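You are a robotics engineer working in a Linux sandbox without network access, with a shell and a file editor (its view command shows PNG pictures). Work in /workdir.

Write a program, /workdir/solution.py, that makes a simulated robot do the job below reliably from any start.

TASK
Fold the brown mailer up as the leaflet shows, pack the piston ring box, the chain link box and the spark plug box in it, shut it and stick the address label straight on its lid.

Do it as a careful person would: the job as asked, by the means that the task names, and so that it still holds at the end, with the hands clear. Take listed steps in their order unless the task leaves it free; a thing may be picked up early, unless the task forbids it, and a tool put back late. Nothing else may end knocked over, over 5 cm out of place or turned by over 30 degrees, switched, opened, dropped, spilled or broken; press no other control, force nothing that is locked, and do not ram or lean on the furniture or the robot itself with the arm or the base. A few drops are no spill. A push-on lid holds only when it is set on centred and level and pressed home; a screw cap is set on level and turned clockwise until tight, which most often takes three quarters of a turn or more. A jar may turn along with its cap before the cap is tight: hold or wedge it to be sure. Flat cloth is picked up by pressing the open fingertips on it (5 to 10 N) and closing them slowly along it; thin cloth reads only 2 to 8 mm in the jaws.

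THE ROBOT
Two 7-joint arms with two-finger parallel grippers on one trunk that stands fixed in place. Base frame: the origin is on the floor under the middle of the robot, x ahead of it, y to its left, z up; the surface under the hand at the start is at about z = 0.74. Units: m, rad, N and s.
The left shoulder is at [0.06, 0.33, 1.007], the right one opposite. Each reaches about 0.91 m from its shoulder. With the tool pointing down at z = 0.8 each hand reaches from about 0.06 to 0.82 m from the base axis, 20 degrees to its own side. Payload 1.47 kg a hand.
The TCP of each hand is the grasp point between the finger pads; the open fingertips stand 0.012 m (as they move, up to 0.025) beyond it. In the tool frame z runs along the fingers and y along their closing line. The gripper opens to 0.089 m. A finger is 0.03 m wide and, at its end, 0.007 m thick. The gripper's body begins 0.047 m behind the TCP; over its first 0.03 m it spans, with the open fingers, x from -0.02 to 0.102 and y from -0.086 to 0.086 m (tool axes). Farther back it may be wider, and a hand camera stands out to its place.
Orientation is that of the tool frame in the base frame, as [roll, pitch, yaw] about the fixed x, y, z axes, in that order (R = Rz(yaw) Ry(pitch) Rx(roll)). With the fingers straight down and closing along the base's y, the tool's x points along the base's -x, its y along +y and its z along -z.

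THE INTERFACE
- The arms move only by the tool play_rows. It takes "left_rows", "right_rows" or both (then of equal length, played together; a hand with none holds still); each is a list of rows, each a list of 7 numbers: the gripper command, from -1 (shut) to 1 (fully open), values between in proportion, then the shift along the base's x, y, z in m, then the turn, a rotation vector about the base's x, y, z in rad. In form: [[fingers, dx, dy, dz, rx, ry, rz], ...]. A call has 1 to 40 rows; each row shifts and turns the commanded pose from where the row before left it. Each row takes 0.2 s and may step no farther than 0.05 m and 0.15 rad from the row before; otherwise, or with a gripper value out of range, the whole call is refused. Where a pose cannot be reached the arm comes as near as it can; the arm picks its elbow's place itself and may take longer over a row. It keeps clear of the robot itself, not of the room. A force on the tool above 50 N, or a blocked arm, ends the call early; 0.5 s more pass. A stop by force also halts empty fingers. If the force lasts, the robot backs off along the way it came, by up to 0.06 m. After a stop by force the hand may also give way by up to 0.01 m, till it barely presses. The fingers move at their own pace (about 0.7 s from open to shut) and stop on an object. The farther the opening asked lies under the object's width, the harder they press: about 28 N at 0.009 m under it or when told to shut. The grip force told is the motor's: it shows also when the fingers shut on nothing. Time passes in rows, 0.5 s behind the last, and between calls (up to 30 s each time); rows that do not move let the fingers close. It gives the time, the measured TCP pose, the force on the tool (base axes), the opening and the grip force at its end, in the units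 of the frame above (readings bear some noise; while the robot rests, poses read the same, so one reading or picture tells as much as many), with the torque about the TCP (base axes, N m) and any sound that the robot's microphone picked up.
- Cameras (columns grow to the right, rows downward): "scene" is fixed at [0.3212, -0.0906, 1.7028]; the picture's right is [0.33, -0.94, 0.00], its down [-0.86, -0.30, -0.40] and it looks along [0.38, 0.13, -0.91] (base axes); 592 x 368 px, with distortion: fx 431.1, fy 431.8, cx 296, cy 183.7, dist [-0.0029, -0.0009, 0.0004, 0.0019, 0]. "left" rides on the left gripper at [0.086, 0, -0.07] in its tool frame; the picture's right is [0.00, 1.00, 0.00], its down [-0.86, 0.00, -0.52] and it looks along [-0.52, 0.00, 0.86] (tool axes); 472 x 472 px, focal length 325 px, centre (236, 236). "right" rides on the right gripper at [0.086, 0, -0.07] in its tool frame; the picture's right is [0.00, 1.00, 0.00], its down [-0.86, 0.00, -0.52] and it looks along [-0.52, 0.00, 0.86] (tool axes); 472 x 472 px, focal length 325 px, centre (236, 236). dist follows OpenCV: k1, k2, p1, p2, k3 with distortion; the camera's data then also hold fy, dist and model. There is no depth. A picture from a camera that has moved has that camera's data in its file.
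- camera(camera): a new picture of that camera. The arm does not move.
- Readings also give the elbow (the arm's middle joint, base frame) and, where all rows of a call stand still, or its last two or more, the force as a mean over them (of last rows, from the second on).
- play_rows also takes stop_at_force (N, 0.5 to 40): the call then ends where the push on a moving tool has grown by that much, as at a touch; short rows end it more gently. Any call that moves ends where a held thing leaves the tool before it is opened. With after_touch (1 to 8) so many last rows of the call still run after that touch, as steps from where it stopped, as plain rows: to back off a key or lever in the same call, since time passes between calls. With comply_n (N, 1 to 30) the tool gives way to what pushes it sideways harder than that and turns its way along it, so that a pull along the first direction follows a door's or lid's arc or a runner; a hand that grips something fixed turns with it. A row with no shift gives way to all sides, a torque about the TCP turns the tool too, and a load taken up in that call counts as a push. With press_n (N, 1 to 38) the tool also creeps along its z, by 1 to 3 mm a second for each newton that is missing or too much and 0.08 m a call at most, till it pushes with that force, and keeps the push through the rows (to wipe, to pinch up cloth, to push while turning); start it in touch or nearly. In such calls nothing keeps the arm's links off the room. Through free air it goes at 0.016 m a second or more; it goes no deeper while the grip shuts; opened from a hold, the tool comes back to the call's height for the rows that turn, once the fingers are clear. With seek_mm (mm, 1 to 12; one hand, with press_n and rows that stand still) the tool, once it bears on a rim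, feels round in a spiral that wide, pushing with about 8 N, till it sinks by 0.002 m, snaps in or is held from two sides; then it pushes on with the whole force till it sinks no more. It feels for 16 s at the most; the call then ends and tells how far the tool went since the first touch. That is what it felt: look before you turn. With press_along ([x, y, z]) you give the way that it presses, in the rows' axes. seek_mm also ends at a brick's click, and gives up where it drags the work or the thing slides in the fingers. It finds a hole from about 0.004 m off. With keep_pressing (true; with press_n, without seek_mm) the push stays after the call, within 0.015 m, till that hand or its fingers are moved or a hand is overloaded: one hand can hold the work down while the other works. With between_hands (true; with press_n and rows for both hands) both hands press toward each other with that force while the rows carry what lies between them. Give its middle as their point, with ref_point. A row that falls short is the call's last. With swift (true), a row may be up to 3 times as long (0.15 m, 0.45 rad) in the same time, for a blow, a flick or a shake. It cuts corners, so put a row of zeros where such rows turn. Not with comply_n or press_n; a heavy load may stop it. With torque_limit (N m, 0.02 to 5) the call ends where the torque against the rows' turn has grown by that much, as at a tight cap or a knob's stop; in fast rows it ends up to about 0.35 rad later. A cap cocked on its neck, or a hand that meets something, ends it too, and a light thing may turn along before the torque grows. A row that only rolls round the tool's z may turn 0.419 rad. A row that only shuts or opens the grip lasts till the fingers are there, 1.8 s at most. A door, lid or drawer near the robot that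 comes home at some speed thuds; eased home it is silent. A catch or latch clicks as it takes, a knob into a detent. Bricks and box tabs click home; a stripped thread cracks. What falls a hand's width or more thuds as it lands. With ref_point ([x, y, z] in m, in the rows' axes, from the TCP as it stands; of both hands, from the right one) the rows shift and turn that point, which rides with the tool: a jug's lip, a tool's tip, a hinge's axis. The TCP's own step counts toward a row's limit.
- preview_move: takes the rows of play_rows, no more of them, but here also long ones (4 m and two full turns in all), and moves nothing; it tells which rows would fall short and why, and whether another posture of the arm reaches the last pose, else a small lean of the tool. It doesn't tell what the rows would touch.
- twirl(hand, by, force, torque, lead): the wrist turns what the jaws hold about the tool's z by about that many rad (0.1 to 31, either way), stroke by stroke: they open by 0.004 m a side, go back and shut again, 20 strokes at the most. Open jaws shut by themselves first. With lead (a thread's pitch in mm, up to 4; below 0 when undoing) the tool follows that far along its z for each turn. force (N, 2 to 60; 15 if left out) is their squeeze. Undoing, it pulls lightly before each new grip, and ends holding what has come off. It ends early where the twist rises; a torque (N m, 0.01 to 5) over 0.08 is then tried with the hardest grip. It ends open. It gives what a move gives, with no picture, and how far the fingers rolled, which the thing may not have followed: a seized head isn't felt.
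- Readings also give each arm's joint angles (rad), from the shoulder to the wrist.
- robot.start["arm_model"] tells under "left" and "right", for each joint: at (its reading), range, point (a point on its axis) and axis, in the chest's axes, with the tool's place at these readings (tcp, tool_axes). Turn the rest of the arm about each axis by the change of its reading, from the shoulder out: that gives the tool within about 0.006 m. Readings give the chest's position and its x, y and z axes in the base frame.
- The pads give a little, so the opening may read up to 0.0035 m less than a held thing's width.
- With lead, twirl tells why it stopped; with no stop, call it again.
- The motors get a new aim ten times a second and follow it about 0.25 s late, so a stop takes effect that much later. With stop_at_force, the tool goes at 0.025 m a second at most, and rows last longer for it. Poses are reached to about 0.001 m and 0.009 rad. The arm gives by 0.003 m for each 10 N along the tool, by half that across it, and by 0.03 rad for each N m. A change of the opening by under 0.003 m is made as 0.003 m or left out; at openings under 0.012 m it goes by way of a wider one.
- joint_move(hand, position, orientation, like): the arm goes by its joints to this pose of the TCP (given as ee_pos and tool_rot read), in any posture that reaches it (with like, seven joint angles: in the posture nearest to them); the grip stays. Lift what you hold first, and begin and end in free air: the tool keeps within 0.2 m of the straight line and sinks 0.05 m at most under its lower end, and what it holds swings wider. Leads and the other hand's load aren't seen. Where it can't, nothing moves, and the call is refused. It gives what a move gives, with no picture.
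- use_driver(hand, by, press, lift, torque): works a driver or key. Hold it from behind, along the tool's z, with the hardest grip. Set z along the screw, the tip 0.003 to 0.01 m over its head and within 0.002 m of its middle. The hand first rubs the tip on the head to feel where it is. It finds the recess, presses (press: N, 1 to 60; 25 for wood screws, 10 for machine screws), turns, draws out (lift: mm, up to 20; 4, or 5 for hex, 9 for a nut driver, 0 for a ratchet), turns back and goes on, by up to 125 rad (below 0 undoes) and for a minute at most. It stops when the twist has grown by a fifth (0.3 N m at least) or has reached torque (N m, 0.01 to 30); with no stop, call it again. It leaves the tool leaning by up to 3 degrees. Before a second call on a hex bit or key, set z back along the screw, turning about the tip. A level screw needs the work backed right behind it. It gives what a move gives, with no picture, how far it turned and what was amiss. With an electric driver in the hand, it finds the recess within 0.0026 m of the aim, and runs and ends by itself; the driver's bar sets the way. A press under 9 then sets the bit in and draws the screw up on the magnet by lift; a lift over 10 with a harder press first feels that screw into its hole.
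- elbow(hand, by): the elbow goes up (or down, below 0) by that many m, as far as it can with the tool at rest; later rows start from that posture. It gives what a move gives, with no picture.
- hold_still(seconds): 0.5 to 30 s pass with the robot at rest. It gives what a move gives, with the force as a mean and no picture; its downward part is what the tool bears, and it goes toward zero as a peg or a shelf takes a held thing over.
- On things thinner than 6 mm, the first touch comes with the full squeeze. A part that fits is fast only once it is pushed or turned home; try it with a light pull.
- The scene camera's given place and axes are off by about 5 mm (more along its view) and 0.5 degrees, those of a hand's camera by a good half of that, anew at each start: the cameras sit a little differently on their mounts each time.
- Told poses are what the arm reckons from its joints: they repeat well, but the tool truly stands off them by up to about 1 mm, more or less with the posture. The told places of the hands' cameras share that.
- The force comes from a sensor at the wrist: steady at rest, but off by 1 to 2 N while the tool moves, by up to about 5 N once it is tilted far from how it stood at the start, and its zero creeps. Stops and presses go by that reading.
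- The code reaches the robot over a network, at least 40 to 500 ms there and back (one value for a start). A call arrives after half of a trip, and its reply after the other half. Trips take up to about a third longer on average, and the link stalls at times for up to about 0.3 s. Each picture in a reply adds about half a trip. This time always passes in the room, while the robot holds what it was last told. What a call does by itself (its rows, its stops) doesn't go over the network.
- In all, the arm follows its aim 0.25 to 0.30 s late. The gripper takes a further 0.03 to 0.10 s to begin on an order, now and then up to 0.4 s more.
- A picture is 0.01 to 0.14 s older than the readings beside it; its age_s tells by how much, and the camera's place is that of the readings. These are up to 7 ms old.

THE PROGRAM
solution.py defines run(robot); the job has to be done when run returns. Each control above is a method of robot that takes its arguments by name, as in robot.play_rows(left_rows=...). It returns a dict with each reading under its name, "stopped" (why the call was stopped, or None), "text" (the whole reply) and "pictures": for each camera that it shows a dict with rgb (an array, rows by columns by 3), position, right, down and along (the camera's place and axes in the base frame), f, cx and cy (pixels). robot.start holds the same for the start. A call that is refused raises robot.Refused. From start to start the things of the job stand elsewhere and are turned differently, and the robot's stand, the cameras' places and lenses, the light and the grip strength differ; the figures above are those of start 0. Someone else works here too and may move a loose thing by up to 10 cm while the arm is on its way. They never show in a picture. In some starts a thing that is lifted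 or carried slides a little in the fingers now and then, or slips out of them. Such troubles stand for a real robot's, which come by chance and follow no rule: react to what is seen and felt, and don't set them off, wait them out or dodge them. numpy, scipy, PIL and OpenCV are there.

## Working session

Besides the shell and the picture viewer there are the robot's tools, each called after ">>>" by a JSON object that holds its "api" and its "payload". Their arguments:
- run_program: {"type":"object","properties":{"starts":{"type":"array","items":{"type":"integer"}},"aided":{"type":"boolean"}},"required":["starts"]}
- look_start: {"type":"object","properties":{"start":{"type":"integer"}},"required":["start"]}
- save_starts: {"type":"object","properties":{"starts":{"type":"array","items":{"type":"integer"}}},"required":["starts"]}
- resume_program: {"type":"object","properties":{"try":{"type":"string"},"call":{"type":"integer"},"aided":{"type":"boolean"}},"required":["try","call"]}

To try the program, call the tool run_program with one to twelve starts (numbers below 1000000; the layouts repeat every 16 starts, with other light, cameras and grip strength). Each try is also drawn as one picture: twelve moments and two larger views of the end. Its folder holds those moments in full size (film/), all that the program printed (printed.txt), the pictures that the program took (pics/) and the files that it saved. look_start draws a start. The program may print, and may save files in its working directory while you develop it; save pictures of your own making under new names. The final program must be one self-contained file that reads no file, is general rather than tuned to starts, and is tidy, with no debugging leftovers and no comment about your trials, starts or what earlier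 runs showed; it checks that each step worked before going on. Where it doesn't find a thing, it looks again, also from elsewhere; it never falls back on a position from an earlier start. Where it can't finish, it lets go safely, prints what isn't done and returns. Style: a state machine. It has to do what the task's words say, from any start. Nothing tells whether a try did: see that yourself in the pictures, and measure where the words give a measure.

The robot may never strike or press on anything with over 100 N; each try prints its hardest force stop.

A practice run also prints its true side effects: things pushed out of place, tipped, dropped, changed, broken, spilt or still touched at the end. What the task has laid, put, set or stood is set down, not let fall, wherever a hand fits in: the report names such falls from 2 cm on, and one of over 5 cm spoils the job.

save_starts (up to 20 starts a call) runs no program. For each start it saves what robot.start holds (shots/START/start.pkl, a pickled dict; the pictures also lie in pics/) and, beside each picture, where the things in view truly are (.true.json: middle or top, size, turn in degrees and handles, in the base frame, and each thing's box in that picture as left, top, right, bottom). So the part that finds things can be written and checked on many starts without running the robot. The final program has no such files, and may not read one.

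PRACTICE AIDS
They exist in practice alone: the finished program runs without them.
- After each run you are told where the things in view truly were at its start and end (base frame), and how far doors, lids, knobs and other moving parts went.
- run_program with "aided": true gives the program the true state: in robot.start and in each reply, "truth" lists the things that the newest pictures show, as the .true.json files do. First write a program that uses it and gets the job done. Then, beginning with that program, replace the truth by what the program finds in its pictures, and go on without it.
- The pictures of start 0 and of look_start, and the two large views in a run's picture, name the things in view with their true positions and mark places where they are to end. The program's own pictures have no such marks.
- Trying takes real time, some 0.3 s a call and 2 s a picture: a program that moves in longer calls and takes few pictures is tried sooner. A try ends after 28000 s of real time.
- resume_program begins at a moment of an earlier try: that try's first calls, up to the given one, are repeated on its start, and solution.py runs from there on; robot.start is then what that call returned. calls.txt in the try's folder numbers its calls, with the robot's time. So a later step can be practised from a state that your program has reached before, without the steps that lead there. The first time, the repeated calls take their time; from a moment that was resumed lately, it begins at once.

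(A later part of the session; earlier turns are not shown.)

View /workdir/tmp/a.png

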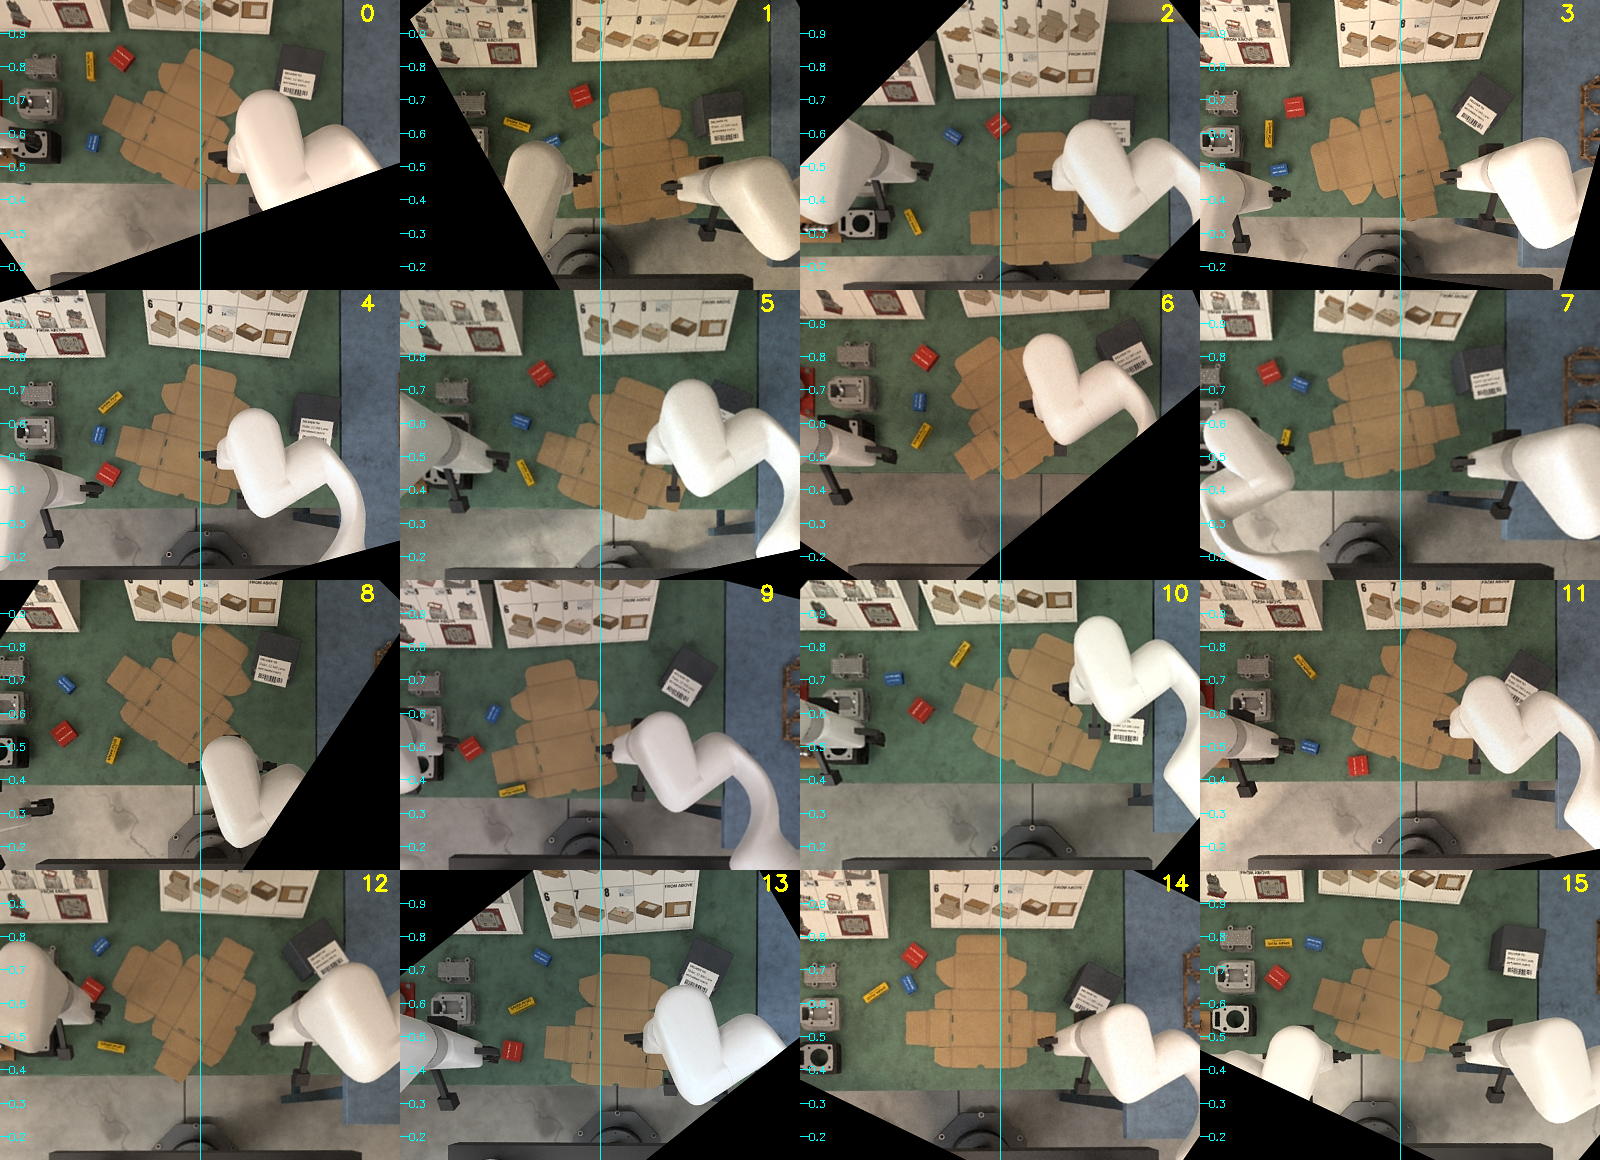

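```bash
cd /workdir; cat > lib.py <<'EOF'
import numpy as np
from scipy.spatial.transform import Rotation as Rot
np.set_printoptions(precision=4,suppress=True,linewidth=200)
def unit(v): v=np.array(v,float); return v/np.linalg.norm(v)
def frame(z, x):
    z=unit(z); x=np.array(x,float); x=unit(x-z*(x@z))
    return np.column_stack([x,np.cross(z,x),z])
def rotv(v): return Rot.from_rotvec(v).as_matrix()
def rz(deg): return rotv([0,0,np.radians(deg)])
def rx(deg): return rotv([np.radians(deg),0,0])
def ry(deg): return rotv([0,np.radians(deg),0])
TIP=0.0245
class Bot:
    def __init__(s,robot):
        s.robot=robot; s.r=robot.start; s.cmd={}; s.g={}
        for h in('left','right'):
            s.sync(h); gap=s.r[h+'_finger_gap']; s.g[h]=-1 if gap<0.006 else min(1,gap/0.0445-1)
        s.truth={}; s.note(s.r)
    def note(s,r):
        for t in r.get('truth') or []: s.truth[t['name'].replace('brown mailer ','')]=t
    def meas(s,h): return np.array(s.r[h+'_ee_pos']),Rot.from_euler('xyz',s.r[h+'_tool_rot']).as_matrix()
    def sync(s,h): s.cmd[h]=s.meas(h)
    def F(s,h): return np.array(s.r[h+'_ft_force'])
    def take(s,r):
        s.r=r; s.note(r)
        if r.get('stopped'): print('   STOPPED',r['stopped'])
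        for l in r['text'].split('\n'):
            if 'reach' in l or 'sound' in l or 'click' in l: print('   !!',l[:200])
        return r
    def pic(s,c):
        r=s.robot.camera(camera=c); s.note(r); return r['pictures'][c]
    def play(s,paths,v=0.03,w=0.1,still=0,grip={},**kw):
        """paths: hand -> list of (tcp,R) with equal lengths"""
        hs=list(paths); cur={h:s.cmd[h] for h in hs}; rows={h:[] for h in hs}
        for h in grip: s.g[h]=grip[h]
        for i in range(len(paths[hs[0]])):
            d={h:(paths[h][i][0]-cur[h][0],Rot.from_matrix(paths[h][i][1]@cur[h][1].T).as_rotvec()) for h in hs}
            n=int(np.ceil(max(max(np.linalg.norm(d[h][0])/v,np.linalg.norm(d[h][1])/w,1e-3) for h in hs)))
            for h in hs:
                rows[h]+=[[float(s.g[h]),*map(float,d[h][0]/n),*map(float,d[h][1]/n)]]*n; cur[h]=paths[h][i]
        for h in hs: rows[h]+=[[float(s.g[h]),0,0,0,0,0,0]]*still
        N=len(rows[hs[0]])
        for a in range(0,N,40):
            r=s.take(s.robot.play_rows(**{h+'_rows':rows[h][a:a+40] for h in hs},**kw))
            if r.get('stopped') or 'out of reach' in r['text']:
                for h in hs: s.sync(h)
                return r
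        for h in hs: s.cmd[h]=cur[h]
        return r
    def go(s,h,*poses,g=None,**kw): return s.play({h:list(poses)},grip={} if g is None else {h:g},**kw)
    def jm(s,h,pose,like=None):
        kw={} if like is None else dict(like=list(like))
        s.take(s.robot.joint_move(hand=h,position=list(pose[0]),orientation=list(Rot.from_matrix(pose[1]).as_euler('xyz')),**kw)); s.sync(h)
    def press(s,h,n,rows=6,**kw):
        r=s.take(s.robot.play_rows(**{h+'_rows':[[float(s.g[h]),0,0,0,0,0,0]]*rows},press_n=n,**kw)); s.sync(h); return r
    def wait(s,t): return s.take(s.robot.hold_still(seconds=t))
    def box(s):
        t=s.truth['brown mailer']; s.c=np.array([*t['centre'][:2],0.74]); s.M=rz(t['yaw'])
    def P(s,p,R,tip=TIP):
        """p: tip place in mailer frame, mm; R tool axes in mailer frame"""
        R=s.M@R; return s.c+s.M@(np.array(p,float)/1000)-R[:,2]*tip,R
    def tip(s,h):
        p,R=s.meas(h); return np.round(s.M.T@(p+R[:,2]*TIP-s.c)*1000,1)
    def show(s,tag='',only=None):
        ang={k:t['now'] for k,t in s.truth.items() if 'now' in t and (abs(t['now'])>=1)}
        m=s.truth['brown mailer']
        sh=lambda k:''.join(w[0] for w in k.split()).upper() if k!='lid' else 'LID'
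        print(f"{tag:10s} t{s.r['t']:.0f} L{s.tip('left')} {np.round(s.M.T@s.F('left'),1)} R{s.tip('right')} {np.round(s.M.T@s.F('right'),1)} | M {m['centre']} {m['yaw']:.0f} {m['tilt']} |",' '.join(f'{sh(k)}={a:.0f}' for k,a in sorted(ang.items())))
# tool axes in the mailer frame: camera side
def down(cam): return frame([0,0,-1],cam)
FRONT,BACK,LEFT,RIGHT=[0,-1,0],[0,1,0],[-1,0,0],[1,0,0]
EOF
cat > mk.sh <<'EOF'
#!/bin/bash
cat "$@" > /workdir/solution.py
EOF
chmod +x mk.sh
cat > e.py <<'EOF'
def run(robot):
    b=Bot(robot); b.box()
    RL=ry(-25)@down(LEFT); RR=down(FRONT)
    b.play({'left':[b.P([-250,0,250],down(LEFT)),b.P([-30,0,150],RL),b.P([-30,0,20],RL)],'right':[b.P([250,-50,250],RR),b.P([235,0,150],RR),b.P([238,0,20],RR)]},grip={'left':-1,'right':-1})
    b.pic('scene'); b.pic('left'); b.pic('right'); b.show('above')
    b.go('left',b.P([-30,0,-5],RL),stop_at_force=3); b.show('touch')
    b.press('left',12,keep_pressing=True); b.show('press')
    b.go('right',b.P([238,0,-5],RR),stop_at_force=2); b.show('touch')
    b.wait(1); b.show('wait'); b.sync('right')
    z=b.tip('right')[2]+1.0
    b.go('right',b.P([238,0,z],RR)); b.show('up')
    b.go('right',b.P([215,0,z],RR),stop_at_force=3,v=0.002); b.show('edge')
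    b.pic('right')
    x=b.tip('right')[0]
    b.go('right',b.P([x-1,0,z],RR)); b.show('push')
    for k in range(1,10):
        a=np.radians(4*k)
        b.go('right',b.P([x-1-131*(1-np.cos(a)),0,z+131*np.sin(a)],RR),v=0.003); b.show(f'a{4*k}')
    b.pic('right'); b.pic('scene')
    b.go('right',b.P([260,0,100],RR)); b.show('rel')
    b.wait(3); b.show('wait')
    print('done')
EOF
./mk.sh lib.py e.py
```

```text
(no output)
```

>>> {"api": "run_program", "payload": {"starts": [15], "aided": true}}

```text
start 15: the program ran to its end; ended at 48 s after 25 calls; force stops 0; side effects: none; picture: runs/003_start15/film.png
truly, at the start (base frame, m): brown mailer middle [0.562, 0.033, 0.741], turned -107.0 degrees; piston ring box middle [0.671, 0.363, 0.748], turned 52.0 degrees; brown mailer inside top [0.565, 0.032, 0.743], turned -107.0 degrees; chain link box middle [0.773, 0.255, 0.748], turned -103.0 degrees; spark plug box middle [0.773, 0.358, 0.75], turned 93.0 degrees; address label middle [0.692, -0.324, 0.815], turned -97.0 degrees; brown mailer right inner wall middle [0.505, -0.15, 0.741], turned to 0.0 degrees (shut 90.0, open 0.0); brown mailer right wall top middle [0.515, -0.117, 0.741], turned to 0.0 degrees (shut 90.0, open 0.0); brown mailer right front ear middle [0.449, -0.049, 0.741], turned to -0.0 degrees (shut 90.0, open 0.0); brown mailer right outer wall middle [0.526, -0.084, 0.741], turned to -0.0 degrees (shut 90.0, open 0.0); brown mailer right back ear middle [0.609, -0.098, 0.741], turned to 0.0 degrees (shut 90.0, open 0.0); brown mailer left front ear middle [0.514, 0.164, 0.741], turned to -0.0 degrees (shut 90.0, open 0.0); brown mailer front wall middle [0.48, 0.058, 0.741], turned to 0.0 degrees (shut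 90.0, open 0.0); brown mailer left wall top middle [0.608, 0.183, 0.741], turned to 0.0 degrees (shut 90.0, open 0.0); brown mailer left inner wall middle [0.618, 0.216, 0.741], turned to 0.0 degrees (shut 90.0, open 0.0); brown mailer left outer wall middle [0.598, 0.15, 0.741], turned to -0.0 degrees (shut 90.0, open 0.0)
truly, at the end (base frame, m): brown mailer middle [0.563, 0.035, 0.741], turned -107.0 degrees; piston ring box middle [0.671, 0.363, 0.748], turned 52.0 degrees; brown mailer inside top [0.567, 0.034, 0.743], turned -107.0 degrees; chain link box middle [0.773, 0.255, 0.748], turned -103.0 degrees; spark plug box middle [0.773, 0.358, 0.75], turned 93.0 degrees; address label middle [0.692, -0.324, 0.815], turned -97.0 degrees; brown mailer right inner wall middle [0.506, -0.148, 0.742], turned to 0.0 degrees (shut 90.0, open 0.0); brown mailer right wall top middle [0.516, -0.115, 0.742], turned to -0.0 degrees (shut 90.0, open 0.0); brown mailer right outer wall middle [0.527, -0.082, 0.742], turned to 0.0 degrees (shut 90.0, open 0.0); brown mailer right back ear middle [0.61, -0.096, 0.741], turned to 0.0 degrees (shut 90.0, open 0.0); brown mailer right front ear middle [0.45, -0.046, 0.742], turned to -0.0 degrees (shut 90.0, open 0.0); brown mailer left inner wall middle [0.619, 0.218, 0.742], turned to -0.0 degrees (shut 90.0, open 0.0); brown mailer left front ear middle [0.515, 0.166, 0.742], turned to 0.0 degrees (shut 90.0, open 0.0); brown mailer left wall top middle [0.609, 0.185, 0.742], turned to -0.0 degrees (shut 90.0, open 0.0); brown mailer right lid wing middle [0.694, -0.113, 0.742], turned to 0.0 degrees (shut 90.0, open 0.0); brown mailer left outer wall middle [0.599, 0.152, 0.742], turned to 0.0 degrees (shut 90.0, open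 0.0)
truly, parts that move: brown mailer right inner wall turns from 90 (shut) to 0 (open) degrees: 0 at the start, 0 to 0 on the way, 0 at the end; brown mailer right wall top turns from 90 (shut) to 0 (open) degrees: 0 at the start, 0 to 0 on the way, -0 at the end; brown mailer right front ear turns from 90 (shut) to 0 (open) degrees: -0 at the start, -0 to -0 on the way, -0 at the end; brown mailer right outer wall turns from 90 (shut) to 0 (open) degrees: -0 at the start, -0 to -0 on the way, 0 at the end; brown mailer right back ear turns from 90 (shut) to 0 (open) degrees: 0 at the start, 0 to 0 on the way, 0 at the end; brown mailer left front ear turns from 90 (shut) to 0 (open) degrees: -0 at the start, -0 to -0 on the way, 0 at the end; brown mailer front wall turns from 90 (shut) to 0 (open) degrees: 0 at the start, 0 to 0 on the way, 0 at the end; brown mailer left wall top turns from 90 (shut) to 0 (open) degrees: 0 at the start, 0 to 0 on the way, -0 at the end
  0.1] R[222.  -56.4 244.9] [-0.1  0.4  0. ] | M [0.562, 0.033, 0.741] -107 0 | 
   STOPPED stopped in row 9 (right hand): the force on the tool changed by as much as was asked; the commanded pose now lies on the row's line, as far along as the tool got
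touch      t19 L[-209.8  -91.6  223.8] [-0.  -0.2  0.1] R[237.   -0.9   0.2] [-0.1 -0.7  0.1] | M [0.562, 0.033, 0.741] -107 0 | 
wait       t21 L[-208.7  -92.   211.7] [ 0.1 -0.3  0. ] R[237.3  -1.2   0.1] [ 0.1 -0.6  0.3] | M [0.562, 0.033, 0.741] -107 0 | 
up         t22 L[-208.8  -92.   211.8] [ 0.1 -0.1  0. ] R[238.7  -0.3   1. ] [0.  0.  0.1] | M [0.562, 0.033, 0.741] -107 0 | 
   STOPPED stopped in row 9 (right hand): the force on the tool changed by as much as was asked; the commanded pose now lies on the row's line, as far along as the tool got
edge       t25 L[-208.8  -92.   211.7] [ 0.1 -0.2 -0.1] R[225.3  -0.2   2.6] [-1.1 -0.2  2.5] | M [0.562, 0.034, 0.741] -107 0 | 
push       t26 L[-208.7  -92.1  211.8] [0.  0.  0.1] R[226.   -0.2   0.6] [ 1.4 -0.7  3.8] | M [0.562, 0.034, 0.741] -107 0 | 
a4         t28 L[-208.7  -92.   211.8] [ 0.2 -0.2  0. ] R[224.3   0.2   8.5] [-0.2 -0.1 -0.1] | M [0.563, 0.035, 0.741] -107 0 | 
a8         t30 L[-208.7  -92.   211.8] [ 0.2 -0.2  0. ] R[223.5   0.2  18.4] [ 0.  -0.1 -0.1] | M [0.563, 0.035, 0.741] -107 0 | 
a12        t31 L[-208.7  -92.   211.7] [ 0.2 -0.3 -0.2] R[222.4  -0.1  26.7] [ 0.4  0.2 -0.2] | M [0.563, 0.035, 0.741] -107 0 | 
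a16        t33 L[-208.7  -92.   211.8] [ 0.1 -0.2  0. ] R[220.4   0.5  36. ] [-0.2 -0.1  0.1] | M [0.563, 0.035, 0.741] -107 0 | 
a20        t35 L[-208.7  -92.   211.7] [0. 0. 0.] R[217.1  -0.2  44.9] [ 0.  -0.4  0.1] | M [0.563, 0.035, 0.741] -107 0 | 
a24        t36 L[-208.7  -92.   211.7] [ 0.1 -0.2  0. ] R[213.3   0.9  53.6] [-0.1 -0.2 -0.1] | M [0.563, 0.035, 0.741] -107 0 | 
a28        t38 L[-208.7  -92.   211.7] [ 0.1 -0.4  0. ] R[209.1   0.5  61.1] [-0.2  0.2 -0.1] | M [0.563, 0.035, 0.741] -107 0 | 
a32        t40 L[-208.7  -92.   211.8] [ 0.1 -0.4 -0.1] R[204.6   0.1  69.5] [ 0.3  0.2 -0.4] | M [0.563, 0.035, 0.741] -107 0 | 
a36        t42 L[-208.7  -92.   211.7] [ 0.1 -0.2 -0.1] R[199.3   0.4  77. ] [ 0.2 -0.3 -0.3] | M [0.563, 0.035, 0.741] -107 0 | 
rel        t44 L[-209.   -92.   211.7] [ 0.  -0.1  0. ] R[261.1   0.1  98.3] [ 0.1 -0.1 -0.1] | M [0.563, 0.035, 0.741] -107 0 | 
wait       t48 L[-209.   -92.1  211.7] [ 0.  -0.1  0. ] R[260.6   0.3  98.4] [-0.1  0.2  0.1] | M [0.563, 0.035, 0.741] -107 0 | 
done
```

```bash
cd /workdir; head -12 runs/003_start15/printed.txt
```

```text
   !! left hand out of reach, approached as far as the arm can: row 11 (row 11: joint 7 at its end (1 is at the shoulder); short by 0.011 m and 0.105 rad)
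above      t3 L[-209.8  -91.4  257.6] [ 0.2 -0.1  0. ] R[222.4 -56.4 244.9] [-0.  -0.2 -0.2] | M [0.562, 0.033, 0.741] -107 0 | 
   !! left hand out of reach, approached as far as the arm can: row 1 (row 1: joint 7 at its end (1 is at the shoulder); short by 0.028 m and 0.087 rad)
touch      t6 L[-210.1  -91.4  256.8] [ 0.2  0.2 -0.1] R[222.  -56.4 244.8] [-0.1  0.3 -0.1] | M [0.562, 0.033, 0.741] -107 0 | 
press      t8 L[-209.6  -91.4  226.9] [0.1 0.  0.1] R[222.  -56.4 244.9] [-0.1  0.4  0. ] | M [0.562, 0.033, 0.741] -107 0 | 
   STOPPED stopped in row 9 (right hand): the force on the tool changed by as much as was asked; the commanded pose now lies on the row's line, as far along as the tool got
touch      t19 L[-209.8  -91.6  223.8] [-0.  -0.2  0.1] R[237.   -0.9   0.2] [-0.1 -0.7  0.1] | M [0.562, 0.033, 0.741] -107 0 | 
wait       t21 L[-208.7  -92.   211.7] [ 0.1 -0.3  0. ] R[237.3  -1.2   0.1] [ 0.1 -0.6  0.3] | M [0.562, 0.033, 0.741] -107 0 | 
up         t22 L[-208.8  -92.   211.8] [ 0.1 -0.1  0. ] R[238.7  -0.3   1. ] [0.  0.  0.1] | M [0.562, 0.033, 0.741] -107 0 | 
   STOPPED stopped in row 9 (right hand): the force on the tool changed by as much as was asked; the commanded pose now lies on the row's line, as far along as the tool got
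edge       t25 L[-208.8  -92.   211.7] [ 0.1 -0.2 -0.1] R[225.3  -0.2   2.6] [-1.1 -0.2  2.5] | M [0.562, 0.034, 0.741] -107 0 | 
push       t26 L[-208.7  -92.1  211.8] [0.  0.  0.1] R[226.   -0.2   0.6] [ 1.4 -0.7  3.8] | M [0.562, 0.034, 0.741] -107 0 | 
```

```bash
cd /workdir; cat > lib.py <<'EOF'
import numpy as np
from scipy.spatial.transform import Rotation as Rot
np.set_printoptions(precision=4,suppress=True,linewidth=200)
def unit(v): v=np.array(v,float); return v/np.linalg.norm(v)
def rotv(v): return Rot.from_rotvec(v).as_matrix()
def rz(deg): return rotv([0,0,np.radians(deg)])
def rx(deg): return rotv([np.radians(deg),0,0])
def ry(deg): return rotv([0,np.radians(deg),0])
TIP=24.5
DOWN=np.diag([1.,-1,-1])
def axes(q):
    """q = x,y,z (mm, tip), lean toward x, lean toward y (deg; where the wrist goes), camera azimuth (deg)"""
    return rotv(np.radians([-q[4],q[3],0]))@rz(q[5])@DOWN
def grip_of(gap): return -1. if gap<=0 else min(1.,gap/44.45-1)
class Bot:
    def __init__(s,robot):
        s.robot=robot; s.r=robot.start; s.q={}; s.g={}
        s.truth={}; s.note(s.r); s.c=np.zeros(3); s.yaw=0.; s.M=np.eye(3)
        for h in('left','right'):
            s.sync(h); gap=s.r[h+'_finger_gap']; s.g[h]=-1 if gap<0.006 else min(1,gap/0.0445-1)
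    def note(s,r):
        for t in r.get('truth') or []: s.truth[t['name'].replace('brown mailer ','')]=t
    def meas(s,h):
        p=np.array(s.r[h+'_ee_pos']); R=Rot.from_euler('xyz',s.r[h+'_tool_rot']).as_matrix()
        sg=1 if h=='left' else -1
        tip=s.M.T@((p-s.c)*1000+R[:,2]*TIP); R=s.M.T@R
        u=-R[:,2]; n=np.hypot(u[0],u[1]); lean=np.degrees(np.arctan2(n,u[2]))*u[:2]/max(n,1e-9)
        x=rotv(np.radians([-lean[1],lean[0],0])).T@R[:,0]; az=np.degrees(np.arctan2(x[1],x[0]))
        if h in s.q: ref=s.q[h][5]
        else: ref=np.degrees(np.arctan2(p[1]-0.33*sg,p[0]-0.06)+sg*s.r[h+'_joint angles'][6])-s.yaw
        return np.r_[tip,lean,ref+(az-ref+180)%360-180]
    def sync(s,h): s.q[h]=s.meas(h)
    def tcp(s,q):
        R=s.M@axes(q); return s.c+s.M@(np.array(q[:3])/1000)-R[:,2]*TIP/1000,R
    def F(s,h): return s.M.T@np.array(s.r[h+'_ft_force'])
    def take(s,r):
        s.r=r; s.note(r)
        if r.get('stopped') and 'as was asked' not in r['stopped']: print('   STOPPED',r['stopped'][:150])
        for l in r['text'].split('\n'):
            if 'reach' in l or 'sound' in l or 'click' in l: print('   !!',l[:200])
        return r
    def pic(s,*cs):
        for c in cs: r=s.robot.camera(camera=c); s.note(r)
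        return r['pictures'][c]
    def play(s,paths,v=30,w=0.1,still=0,grip={},**kw):
        hs=list(paths); cur={h:s.q[h] for h in hs}; seq={h:[s.q[h]] for h in hs}
        for h in grip: s.g[h]=grip_of(grip[h])
        for i in range(len(paths[hs[0]])):
            d={h:np.array(paths[h][i],float)-cur[h] for h in hs}
            n=int(np.ceil(max(max(np.linalg.norm(d[h][:3])/v,np.radians(np.linalg.norm(d[h][3:5])+abs(d[h][5]))/w,1e-3) for h in hs)))
            for h in hs:
                seq[h]+=[cur[h]+d[h]*(k+1)/n for k in range(n)]; cur[h]=seq[h][-1]
        rows={}
        for h in hs:
            T=[s.tcp(q) for q in seq[h]]
            rows[h]=[[float(s.g[h]),*map(float,b[0]-a[0]),*map(float,Rot.from_matrix(b[1]@a[1].T).as_rotvec())] for a,b in zip(T,T[1:])]
            rows[h]+=[[float(s.g[h]),0,0,0,0,0,0]]*still
        N=len(rows[hs[0]])
        for a in range(0,N,40):
            r=s.take(s.robot.play_rows(**{h+'_rows':rows[h][a:a+40] for h in hs},**kw))
            for h in hs: s.q[h]=seq[h][min(a+40,len(seq[h])-1)]
            if r.get('stopped') or 'out of reach' in r['text']:
                for h in hs: s.sync(h)
                return r
        return r
    def go(s,h,*poses,g=None,**kw): return s.play({h:list(poses)},grip={} if g is None else {h:g},**kw)
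    def by(s,h,*d,**kw): return s.go(h,s.q[h]+np.r_[d,np.zeros(6-len(d))],**kw)
    def press(s,h,n,rows=6,**kw):
        r=s.take(s.robot.play_rows(**{h+'_rows':[[float(s.g[h]),0,0,0,0,0,0]]*rows},press_n=n,**kw)); s.sync(h); return r
    def wait(s,t): return s.take(s.robot.hold_still(seconds=t))
    def reframe(s,c,yaw):
        M=rz(yaw); c=np.array(c,float)
        for h in s.q:
            q=s.q[h]; s.q[h]=np.r_[M.T@(s.M@q[:3]+(s.c-c)*1000),(M.T@s.M)[:2,:2]@q[3:5],q[5]+s.yaw-yaw]
        s.c,s.yaw,s.M=c,yaw,M
    def box(s):
        t=s.truth['brown mailer']; s.reframe([*t['centre'][:2],0.74],t['yaw'])
    def show(s,tag='',only=None):
        ang={k:t['now'] for k,t in s.truth.items() if 'now' in t and (abs(t['now'])>=1)}
        m=s.truth['brown mailer']
        sh=lambda k:''.join(w[0] for w in k.split()).upper() if k!='lid' else 'LID'
        f=lambda v:' '.join(f'{x:.1f}' for x in v)
        mc=s.M.T@(np.array(m['centre'])-s.c)*1000
        print(f"{tag:6s} t{s.r['t']:.0f} L[{f(s.meas('left')[:3])}|{f(s.F('left'))}] R[{f(s.meas('right')[:3])}|{f(s.F('right'))}] M {mc[0]:.0f} {mc[1]:.0f} {mc[2]:.0f} y{m['yaw']-s.yaw:.0f} t{m['tilt']} |",' '.join(f'{sh(k)}={a:.0f}' for k,a in sorted(ang.items())))
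# camera azimuths in the mailer frame (mailer yaw -90): 90 = away from robot, 180 = left, 0 = right;
# toward the robot: 270 for the right hand, -90 for the left hand
EOF
cat > e.py <<'EOF'
def run(robot):
    b=Bot(robot); b.box(); print(b.q)
    b.play({'left':[[-250,0,250,0,0,180],[-30,0,150,-25,0,180],[-30,0,10,-25,0,180]],'right':[[250,-50,250,0,0,270],[235,0,150,0,0,270],[232,0,10,0,0,270]]},grip={'left':0,'right':0})
    b.pic('scene'); b.show('above')
    b.by('left',0,0,-15,stop_at_force=3); b.show('touch')
    b.press('left',15,keep_pressing=True); b.show('press')
    b.by('right',0,0,-15,stop_at_force=2); b.show('touch')
    b.wait(1); b.show('wait'); b.sync('right')
    for k in range(10):
        b.by('right',-1,0,0); b.show('in')
        if b.F('right')[0]>4: break
    b.pic('right')
    x,_,z=b.q['right'][:3]
    for k in range(1,10):
        a=np.radians(3*k)
        b.go('right',[x-131*(1-np.cos(a)),0,z+131*np.sin(a),0,0,270],v=3); b.show(f'a{3*k}')
    b.pic('right'); b.pic('scene')
    b.go('right',[260,0,100,0,0,270]); b.show('rel')
    b.wait(3); b.show('wait')
    print('.\n'*1500)
EOF
./mk.sh lib.py e.py; cat > last.sh <<'EOF'
#!/bin/bash
d=$(ls -dt /workdir/runs/*/ | head -1); echo $d; grep -v '^\.$' $d/printed.txt | grep -v '^$' | tail -${1:-100}
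EOF
chmod +x last.sh
```

```text
(no output)
```

>>> {"api": "run_program", "payload": {"starts": [15], "aided": true}}

```text
start 15: the program ran to its end; ended at 49 s after 27 calls; force stops 0; side effects: parcel is still touched; picture: runs/004_start15/film.png
truly, at the start (base frame, m): brown mailer middle [0.562, 0.033, 0.741], turned -107.0 degrees; piston ring box middle [0.671, 0.363, 0.748], turned 52.0 degrees; brown mailer inside top [0.565, 0.032, 0.743], turned -107.0 degrees; chain link box middle [0.773, 0.255, 0.748], turned -103.0 degrees; spark plug box middle [0.773, 0.358, 0.75], turned 93.0 degrees; address label middle [0.692, -0.324, 0.815], turned -97.0 degrees; brown mailer right inner wall middle [0.505, -0.15, 0.741], turned to 0.0 degrees (shut 90.0, open 0.0); brown mailer right wall top middle [0.515, -0.117, 0.741], turned to 0.0 degrees (shut 90.0, open 0.0); brown mailer right front ear middle [0.449, -0.049, 0.741], turned to -0.0 degrees (shut 90.0, open 0.0); brown mailer right outer wall middle [0.526, -0.084, 0.741], turned to -0.0 degrees (shut 90.0, open 0.0); brown mailer right back ear middle [0.609, -0.098, 0.741], turned to 0.0 degrees (shut 90.0, open 0.0); brown mailer left front ear middle [0.514, 0.164, 0.741], turned to -0.0 degrees (shut 90.0, open 0.0); brown mailer front wall middle [0.48, 0.058, 0.741], turned to 0.0 degrees (shut 90.0, open 0.0); brown mailer left wall top middle [0.608, 0.183, 0.741], turned to 0.0 degrees (shut 90.0, open 0.0); brown mailer left inner wall middle [0.618, 0.216, 0.741], turned to 0.0 degrees (shut 90.0, open 0.0); brown mailer left outer wall middle [0.598, 0.15, 0.741], turned to -0.0 degrees (shut 90.0, open 0.0)
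truly, at the end (base frame, m): brown mailer middle [0.564, 0.031, 0.741], turned -107.0 degrees; piston ring box middle [0.671, 0.363, 0.748], turned 52.0 degrees; brown mailer inside top [0.568, 0.03, 0.743], turned -107.0 degrees; chain link box middle [0.773, 0.255, 0.748], turned -103.0 degrees; spark plug box middle [0.773, 0.358, 0.75], turned 93.0 degrees; address label middle [0.692, -0.324, 0.815], turned -97.0 degrees; brown mailer left outer wall middle [0.6, 0.148, 0.742], turned to 0.0 degrees (shut 90.0, open 0.0); brown mailer front wall middle [0.482, 0.056, 0.742], turned to 0.0 degrees (shut 90.0, open 0.0); brown mailer back wall middle [0.646, 0.006, 0.741], turned to 0.0 degrees (shut 90.0, open 0.0); brown mailer left front ear middle [0.516, 0.162, 0.742], turned to 0.0 degrees (shut 90.0, open 0.0); brown mailer left back ear middle [0.677, 0.113, 0.742], turned to 0.0 degrees (shut 90.0, open 0.0); brown mailer left wall top middle [0.61, 0.181, 0.742], turned to -0.0 degrees (shut 90.0, open 0.0); brown mailer right inner wall middle [0.508, -0.152, 0.742], turned to -0.5 degrees (shut 90.0, open 0.0); brown mailer left inner wall middle [0.62, 0.214, 0.742], turned to -0.0 degrees (shut 90.0, open 0.0); brown mailer right wall top middle [0.518, -0.119, 0.742], turned to -0.7 degrees (shut 90.0, open 0.0); brown mailer right outer wall middle [0.528, -0.086, 0.742], turned to 0.7 degrees (shut 90.0, open 0.0)
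truly, parts that move: brown mailer right inner wall turns from 90 (shut) to 0 (open) degrees: 0 at the start, -0.5 to 9 on the way, -0.5 at the end; brown mailer right wall top turns from 90 (shut) to 0 (open) degrees: 0 at the start, -0.7 to 9.7 on the way, -0.7 at the end; brown mailer right front ear turns from 90 (shut) to 0 (open) degrees: -0 at the start, -0 to -0 on the way, -0 at the end; brown mailer right outer wall turns from 90 (shut) to 0 (open) degrees: -0 at the start, -0 to 12 on the way, 0.7 at the end; brown mailer right back ear turns from 90 (shut) to 0 (open) degrees: 0 at the start, 0 to 0 on the way, 0 at the end; brown mailer left front ear turns from 90 (shut) to 0 (open) degrees: -0 at the start, -0 to -0 on the way, 0 at the end; brown mailer front wall turns from 90 (shut) to 0 (open) degrees: 0 at the start, 0 to 0 on the way, 0 at the end; brown mailer left wall top turns from 90 (shut) to 0 (open) degrees: 0 at the start, 0 to 0 on the way, -0 at the end

.
.
.
.
.
.
.
.
.
.
.
.
.
.
.
.
.
.
.
.
.
.
.
.
.
.
.
.
.
.
.
.
.
.
.
.
.
.
.
.
.
.
.
.
.
.
.
.
.
.
.
.
.
.
.
.
.
.
.
.
.
.
.
.
.
.
.
.
.
.
.
.
.
.
.
.
.
.
.
.
.
.
.
.
.
.
.
.
.
.
.
.
.
.
.
.
.
.
.
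.
.
.
.
.
.
.
.
.
.
.
.
.
.
.
.
.
.
.
.
.
.
.
.
.
.
.
.
.
.
.
.
.
.
.
.
.
.
.
.
.
.
.
.
.
.
.
.
.
.
.
.
.
.
.
.
.
.
.
.
.
.
.
.
.
.
.
.
.
.
.
.
.
.
.
.
.
.
.
.
.
.
.
.
.
.
.
.
.
.
.
.
.
.
.
.
.
.
.
.
.
.
.
.
.
.
.
.
.
.
.
.
.
.
.
.
.
.
.
.
.
.
.
.
.
.
.
.
.
.
.
.
.
.
.
.
.
.
.
.
.
.
.
.
.
.
.
.
.
.
.
.
.
.
.
.
.
.
.
.
.
.
.
.
.
.
.
.
.
.
.
.
.
.
.
.
.
.
.
.
.
.
.
.
.
.
.
.
.
.
.
.
.
.
.
.
.
.
.
.
.
.
.
.
.
.
.
.
.
.
.
.
.
.
.
.
.
.
.
.
.
.
.
.
.
.
.
.
.
.
.
.
.
.
.
.
.
.
.
.
.
.
.
.
.
.
.
.
.
.
.
.
.
.
.
.
.
.
.
.
.
.
.
.
.
.
.
.
.
.
.
.
.
.
.
.
.
.
.
.
.
.
.
.
.
.
.
.
.
.
.
.
.
.
.
.
.
.
.
.
.
.
.
.
.
.
.
.
.
.
.
.
.
.
.
.
.
.
.
.
.
.
.
.
.
.
.
.
.
.
.
.
.
.
.
.
.
.
.
.
.
.
.
.
.
.
.
.
.
.
.
.
.
.
.
.
.
.
.
.
.
.
.
.
.
.
.
.
.
.
.
.
.
.
.
.
.
.
.
.
.
.
.
.
.
.
.
.
.
.
.
.
.
.
.
.
.
.
.
.
.
.
.
.
.
.
.
.
.
.
.
.
.
.
.
.
.
.
.
.
.
.
.
.
.
.
.
.
.
.
.
.
.
.
.
.
.
.
.
.
.
.
.
.
.
.
.
.
.
.
.
.
.
.
.
.
.
.
.
.
.
.
.
.
.
.
.
.
.
.
.
.
.
.
.
.
.
.
.
.
.
.
.
.
.
.
.
.
.
.
.
.
.
.
.
.
.
.
.
.
.
.
.
.
.
.
.
.
.
.
.
.
.
.
.
.
.
.
.
.
.
.
.
.
.
.
.
.
.
.
.
.
.
.
.
.
.
.
.
.
.
.
.
.
.
.
.
.
.
.
.
.
.
.
.
.
.
.
.
.
.
.
.
.
.
.
.
.
.
.
.
.
.
.
.
.
.
.
.
.
.
.
.
.
.
.
.
.
.
.
.
.
.
.
.
.
.
.
.
.
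.
.
.
.
.
.
.
.
.
.
.
.
.
.
.
.
.
.
.
.
.
.
.
.
.
.
.
.
.
.
.
.
.
.
.
.
.
.
.
.
.
.
.
.
.
.
.
.
.
.
.
.
.
.
.
.
.
.
.
.
.
.
.
.
.
.
.
.
.
.
.
.
.
.
.
.
.
.
.
.
.
.
.
.
.
.
.
.
.
.
.
.
.
.
.
.
.
.
.
.
.
.
.
.
.
.
.
.
.
.
.
.
.
.
.
.
.
.
.
.
.
.
.
.
.
.
.
.
.
.
.
.
.
.
.
.
.
.
.
.
.
.
.
.
.
.
.
.
.
.
.
.
.
.
.
.
.
.
.
.
.
.
.
.
.
.
.
.
.
.
.
.
.
.
.
.
.
.
.
.
.
.
.
.
.
.
.
.
.
.
.
.
.
.
.
.
.
.
.
.
.
.
.
.
.
.
.
.
.
.
.
.
.
.
.
.
.
.
.
.
.
.
.
.
.
.
.
.
.
.
.
.
.
.
.
.
.
.
.
.
.
.
.
.
.
.
.
.
.
.
.
.
.
.
.
.
.
.
.
.
.
.
.
.
.
.
.
.
.
.
.
.
.
.
.
.
.
.
.
.
.
.
.
.
.
.
.
.
.
.
.
.
.
.
.
.
.
.
.
.
.
.
.
.
.
.
.
.
.
.
.
.
.
.
.
.
.
.
.
.
.
.
.
.
.
.
.
.
.
.
.
.
.
.
.
.
.
.
.
.
.
.
.
.
.
.
.
.
.
.
.
.
.
.
.
.
.
.
.
.
.
.
.
.
.
.
.
.
.
.
.
.
.
.
.
.
.
.
.
.
.
.
.
.
.
.
.
.
.
.
.
.
.
.
.
.
.
.
.
.
.
.
.
.
.
.
.
.
.
.
.
.
.
.
.
.
.
.
.
.
.
.
.
.
.
.
.
.
.
.
.
.
.
.
.
.
.
.
.
.
.
.
.
.
.
.
.
.
.
.
.
.
.
.
.
.
.
.
.
.
.
.
.
.
.
.
.
.
.
.
.
.
.
.
.
.
.
.
.
.
.
.
.
.
.
.
.
.
.
.
.
.
.
.
.
.
.
.
.
.
.
.
.
.
.
.
.
.
.
.
.
.
.
.
.
.
.
.
.
.
.
.
.
.
.
.
.
.
.
.
.
.
.
.
.
.
.
.
.
.
.
.
.
.
.
.
.
.
.
.
```

```bash
cd /workdir; ./last.sh
```

```text
/workdir/runs/004_start15/
{'left': array([-168.2631, -189.0562,  268.3   ,   -0.0325,   -0.0099,  -72.966 ]), 'right': array([185.0168, -65.9895, 238.2   ,  -0.0871,  -0.0272, 287.3204])}
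above  t13 L[-29.5 -1.6 10.0|-0.1 0.4 0.1] R[232.0 -0.0 12.6|0.1 -0.1 0.5] M 0 0 1 y0 t0 | 
touch  t15 L[-29.5 -2.1 9.2|-0.2 -0.4 0.9] R[232.2 -0.6 11.8|-0.1 -0.1 0.0] M 0 0 1 y0 t0 | 
press  t17 L[-28.0 0.5 8.7|-2.8 -4.8 14.3] R[232.3 -0.9 12.0|-0.1 -0.1 0.0] M 2 2 1 y0 t0 | 
touch  t19 L[-28.0 0.4 8.7|-2.9 -4.8 14.3] R[232.7 -0.3 0.1|0.0 -0.7 0.2] M 1 2 1 y0 t0 | 
wait   t21 L[-27.9 0.5 8.7|-2.8 -4.7 14.3] R[232.7 -0.4 0.2|0.2 -0.6 0.2] M 1 2 1 y0 t0 | 
in     t22 L[-27.9 0.5 8.7|-2.7 -4.6 14.3] R[231.8 -0.6 0.6|0.0 0.0 0.0] M 1 2 1 y0 t0 | 
in     t23 L[-28.0 0.6 8.7|-2.6 -4.5 14.2] R[230.4 -0.6 0.2|0.2 -0.2 0.1] M 1 2 1 y0 t0 | 
in     t24 L[-27.9 0.6 8.7|-2.7 -4.4 14.1] R[229.6 -0.8 0.5|-0.0 0.1 0.1] M 1 2 1 y0 t0 | 
in     t26 L[-27.9 0.6 8.7|-2.7 -4.3 14.3] R[229.0 -0.6 0.1|1.8 -0.1 0.3] M 1 2 1 y0 t0 | 
in     t27 L[-27.9 0.6 8.7|-2.7 -4.3 14.0] R[228.7 -0.5 0.1|2.9 0.1 0.0] M 1 2 1 y0 t0 | 
in     t28 L[-27.9 0.6 8.7|-2.8 -4.1 14.0] R[228.6 -0.5 0.1|4.1 -0.5 0.7] M 1 2 1 y0 t0 | 
a3     t30 L[-27.9 0.7 8.7|-2.8 -4.1 13.9] R[228.4 -0.5 6.0|4.3 -0.0 -0.1] M 1 2 1 y0 t0 | RIW=2 ROW=1 RWT=2
a6     t31 L[-27.9 0.7 8.6|-2.9 -4.3 15.6] R[227.8 -0.5 13.2|4.1 -0.0 -0.2] M 1 2 1 y0 t0 | RIW=3 ROW=2 RWT=4
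a9     t33 L[-27.9 0.8 8.7|-2.7 -3.4 15.0] R[226.0 -0.6 20.6|4.7 -0.3 0.4] M 1 2 1 y0 t0 | RIW=5 ROW=4 RWT=6
a12    t34 L[-27.9 0.8 8.7|-2.7 -3.8 15.1] R[225.0 -0.7 26.7|4.1 -0.3 0.0] M 1 2 1 y0 t0 | RIW=6 ROW=6 RWT=6
a15    t36 L[-27.9 0.8 8.7|-2.8 -3.5 15.1] R[222.8 -0.6 34.0|3.4 -0.4 0.5] M 1 2 1 y0 t0 | RIW=8 ROW=8 RWT=8
a18    t37 L[-27.9 0.9 8.7|-2.6 -3.5 15.0] R[220.9 -0.5 40.4|2.6 0.1 0.4] M 1 2 1 y0 t0 | RIW=8 ROW=10 RWT=9
a21    t39 L[-27.9 0.9 8.7|-2.8 -3.5 15.1] R[218.3 -0.5 47.0|2.3 -0.2 0.6] M 1 2 1 y0 t0 | RIW=9 ROW=12 RWT=10
a24    t40 L[-27.9 0.9 8.7|-2.5 -3.4 15.0] R[214.8 0.1 53.2|-0.3 0.1 0.0] M 1 2 1 y0 t0 | 
a27    t42 L[-27.8 0.9 8.8|-2.5 -3.4 15.0] R[211.5 -0.7 59.6|0.0 -0.4 -0.2] M 1 2 1 y0 t0 | 
rel    t45 L[-27.8 0.9 8.8|-2.5 -3.1 14.9] R[260.2 0.7 100.0|-0.1 -0.1 -0.2] M 1 2 1 y0 t0 | 
wait   t49 L[-27.7 1.0 8.8|-2.6 -3.1 14.9] R[260.1 0.6 99.9|-0.1 -0.0 -0.2] M 1 2 1 y0 t0 | 
```

```bash
cd /workdir; cat > e.py <<'EOF'
def run(robot):
    b=Bot(robot); b.box()
    b.play({'left':[[-250,0,250,0,0,180],[-50,25,150,-25,10,180],[-50,25,12,-25,10,180]],'right':[[200,-100,250,0,0,0],[40,-130,150,0,0,0],[40,-128,5,0,0,0]]},grip={'left':0,'right':0},w=0.14)
    b.pic('scene'); b.show('above')
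    b.press('left',12,keep_pressing=True,press_along=[0,0,-1]); b.show('press')
    b.by('right',0,0,-10,stop_at_force=2); b.show('touch')
    b.go('right',[40,-118,0,0,0,0],v=1,stop_at_force=4); b.show('in')
    _,y,z=b.q['right'][:3]
    for k in range(1,6):
        b.go('right',*[[40,y+0.5+62*(1-np.cos(a)),z+62*np.sin(a),0,0,0] for a in np.radians(np.linspace(10*k-10,10*k,4)[1:])],v=3,still=2); b.show(f'a{10*k}')
    b.go('right',[40,-85,45,0,0,0],v=3,still=2); b.show('in')
    b.go('right',[40,-80,30,0,0,0],v=3,still=2); b.show('in')
    for th in (75,90,105,120,135,150):
        zz=30 if th<140 else 20
        yy=-54-7-1.5-(zz-1.5)/np.tan(np.radians(th)) if th>=90 else -54-8.5-62*np.cos(np.radians(th))
        b.go('right',[40,b.q['right'][1],zz,0,0,0],[40,yy,zz,0,0,0],v=5,still=3); b.show(f'th{th}')
        b.go('right',[40,-125,zz,0,0,0],v=8,still=3); b.show('rel')
        if th==90: b.wait(10); b.show('wait')
    b.wait(20); b.show('wait')
    b.pic('right'); b.pic('scene')
EOF
./mk.sh lib.py e.py
```

```text
(no output)
```

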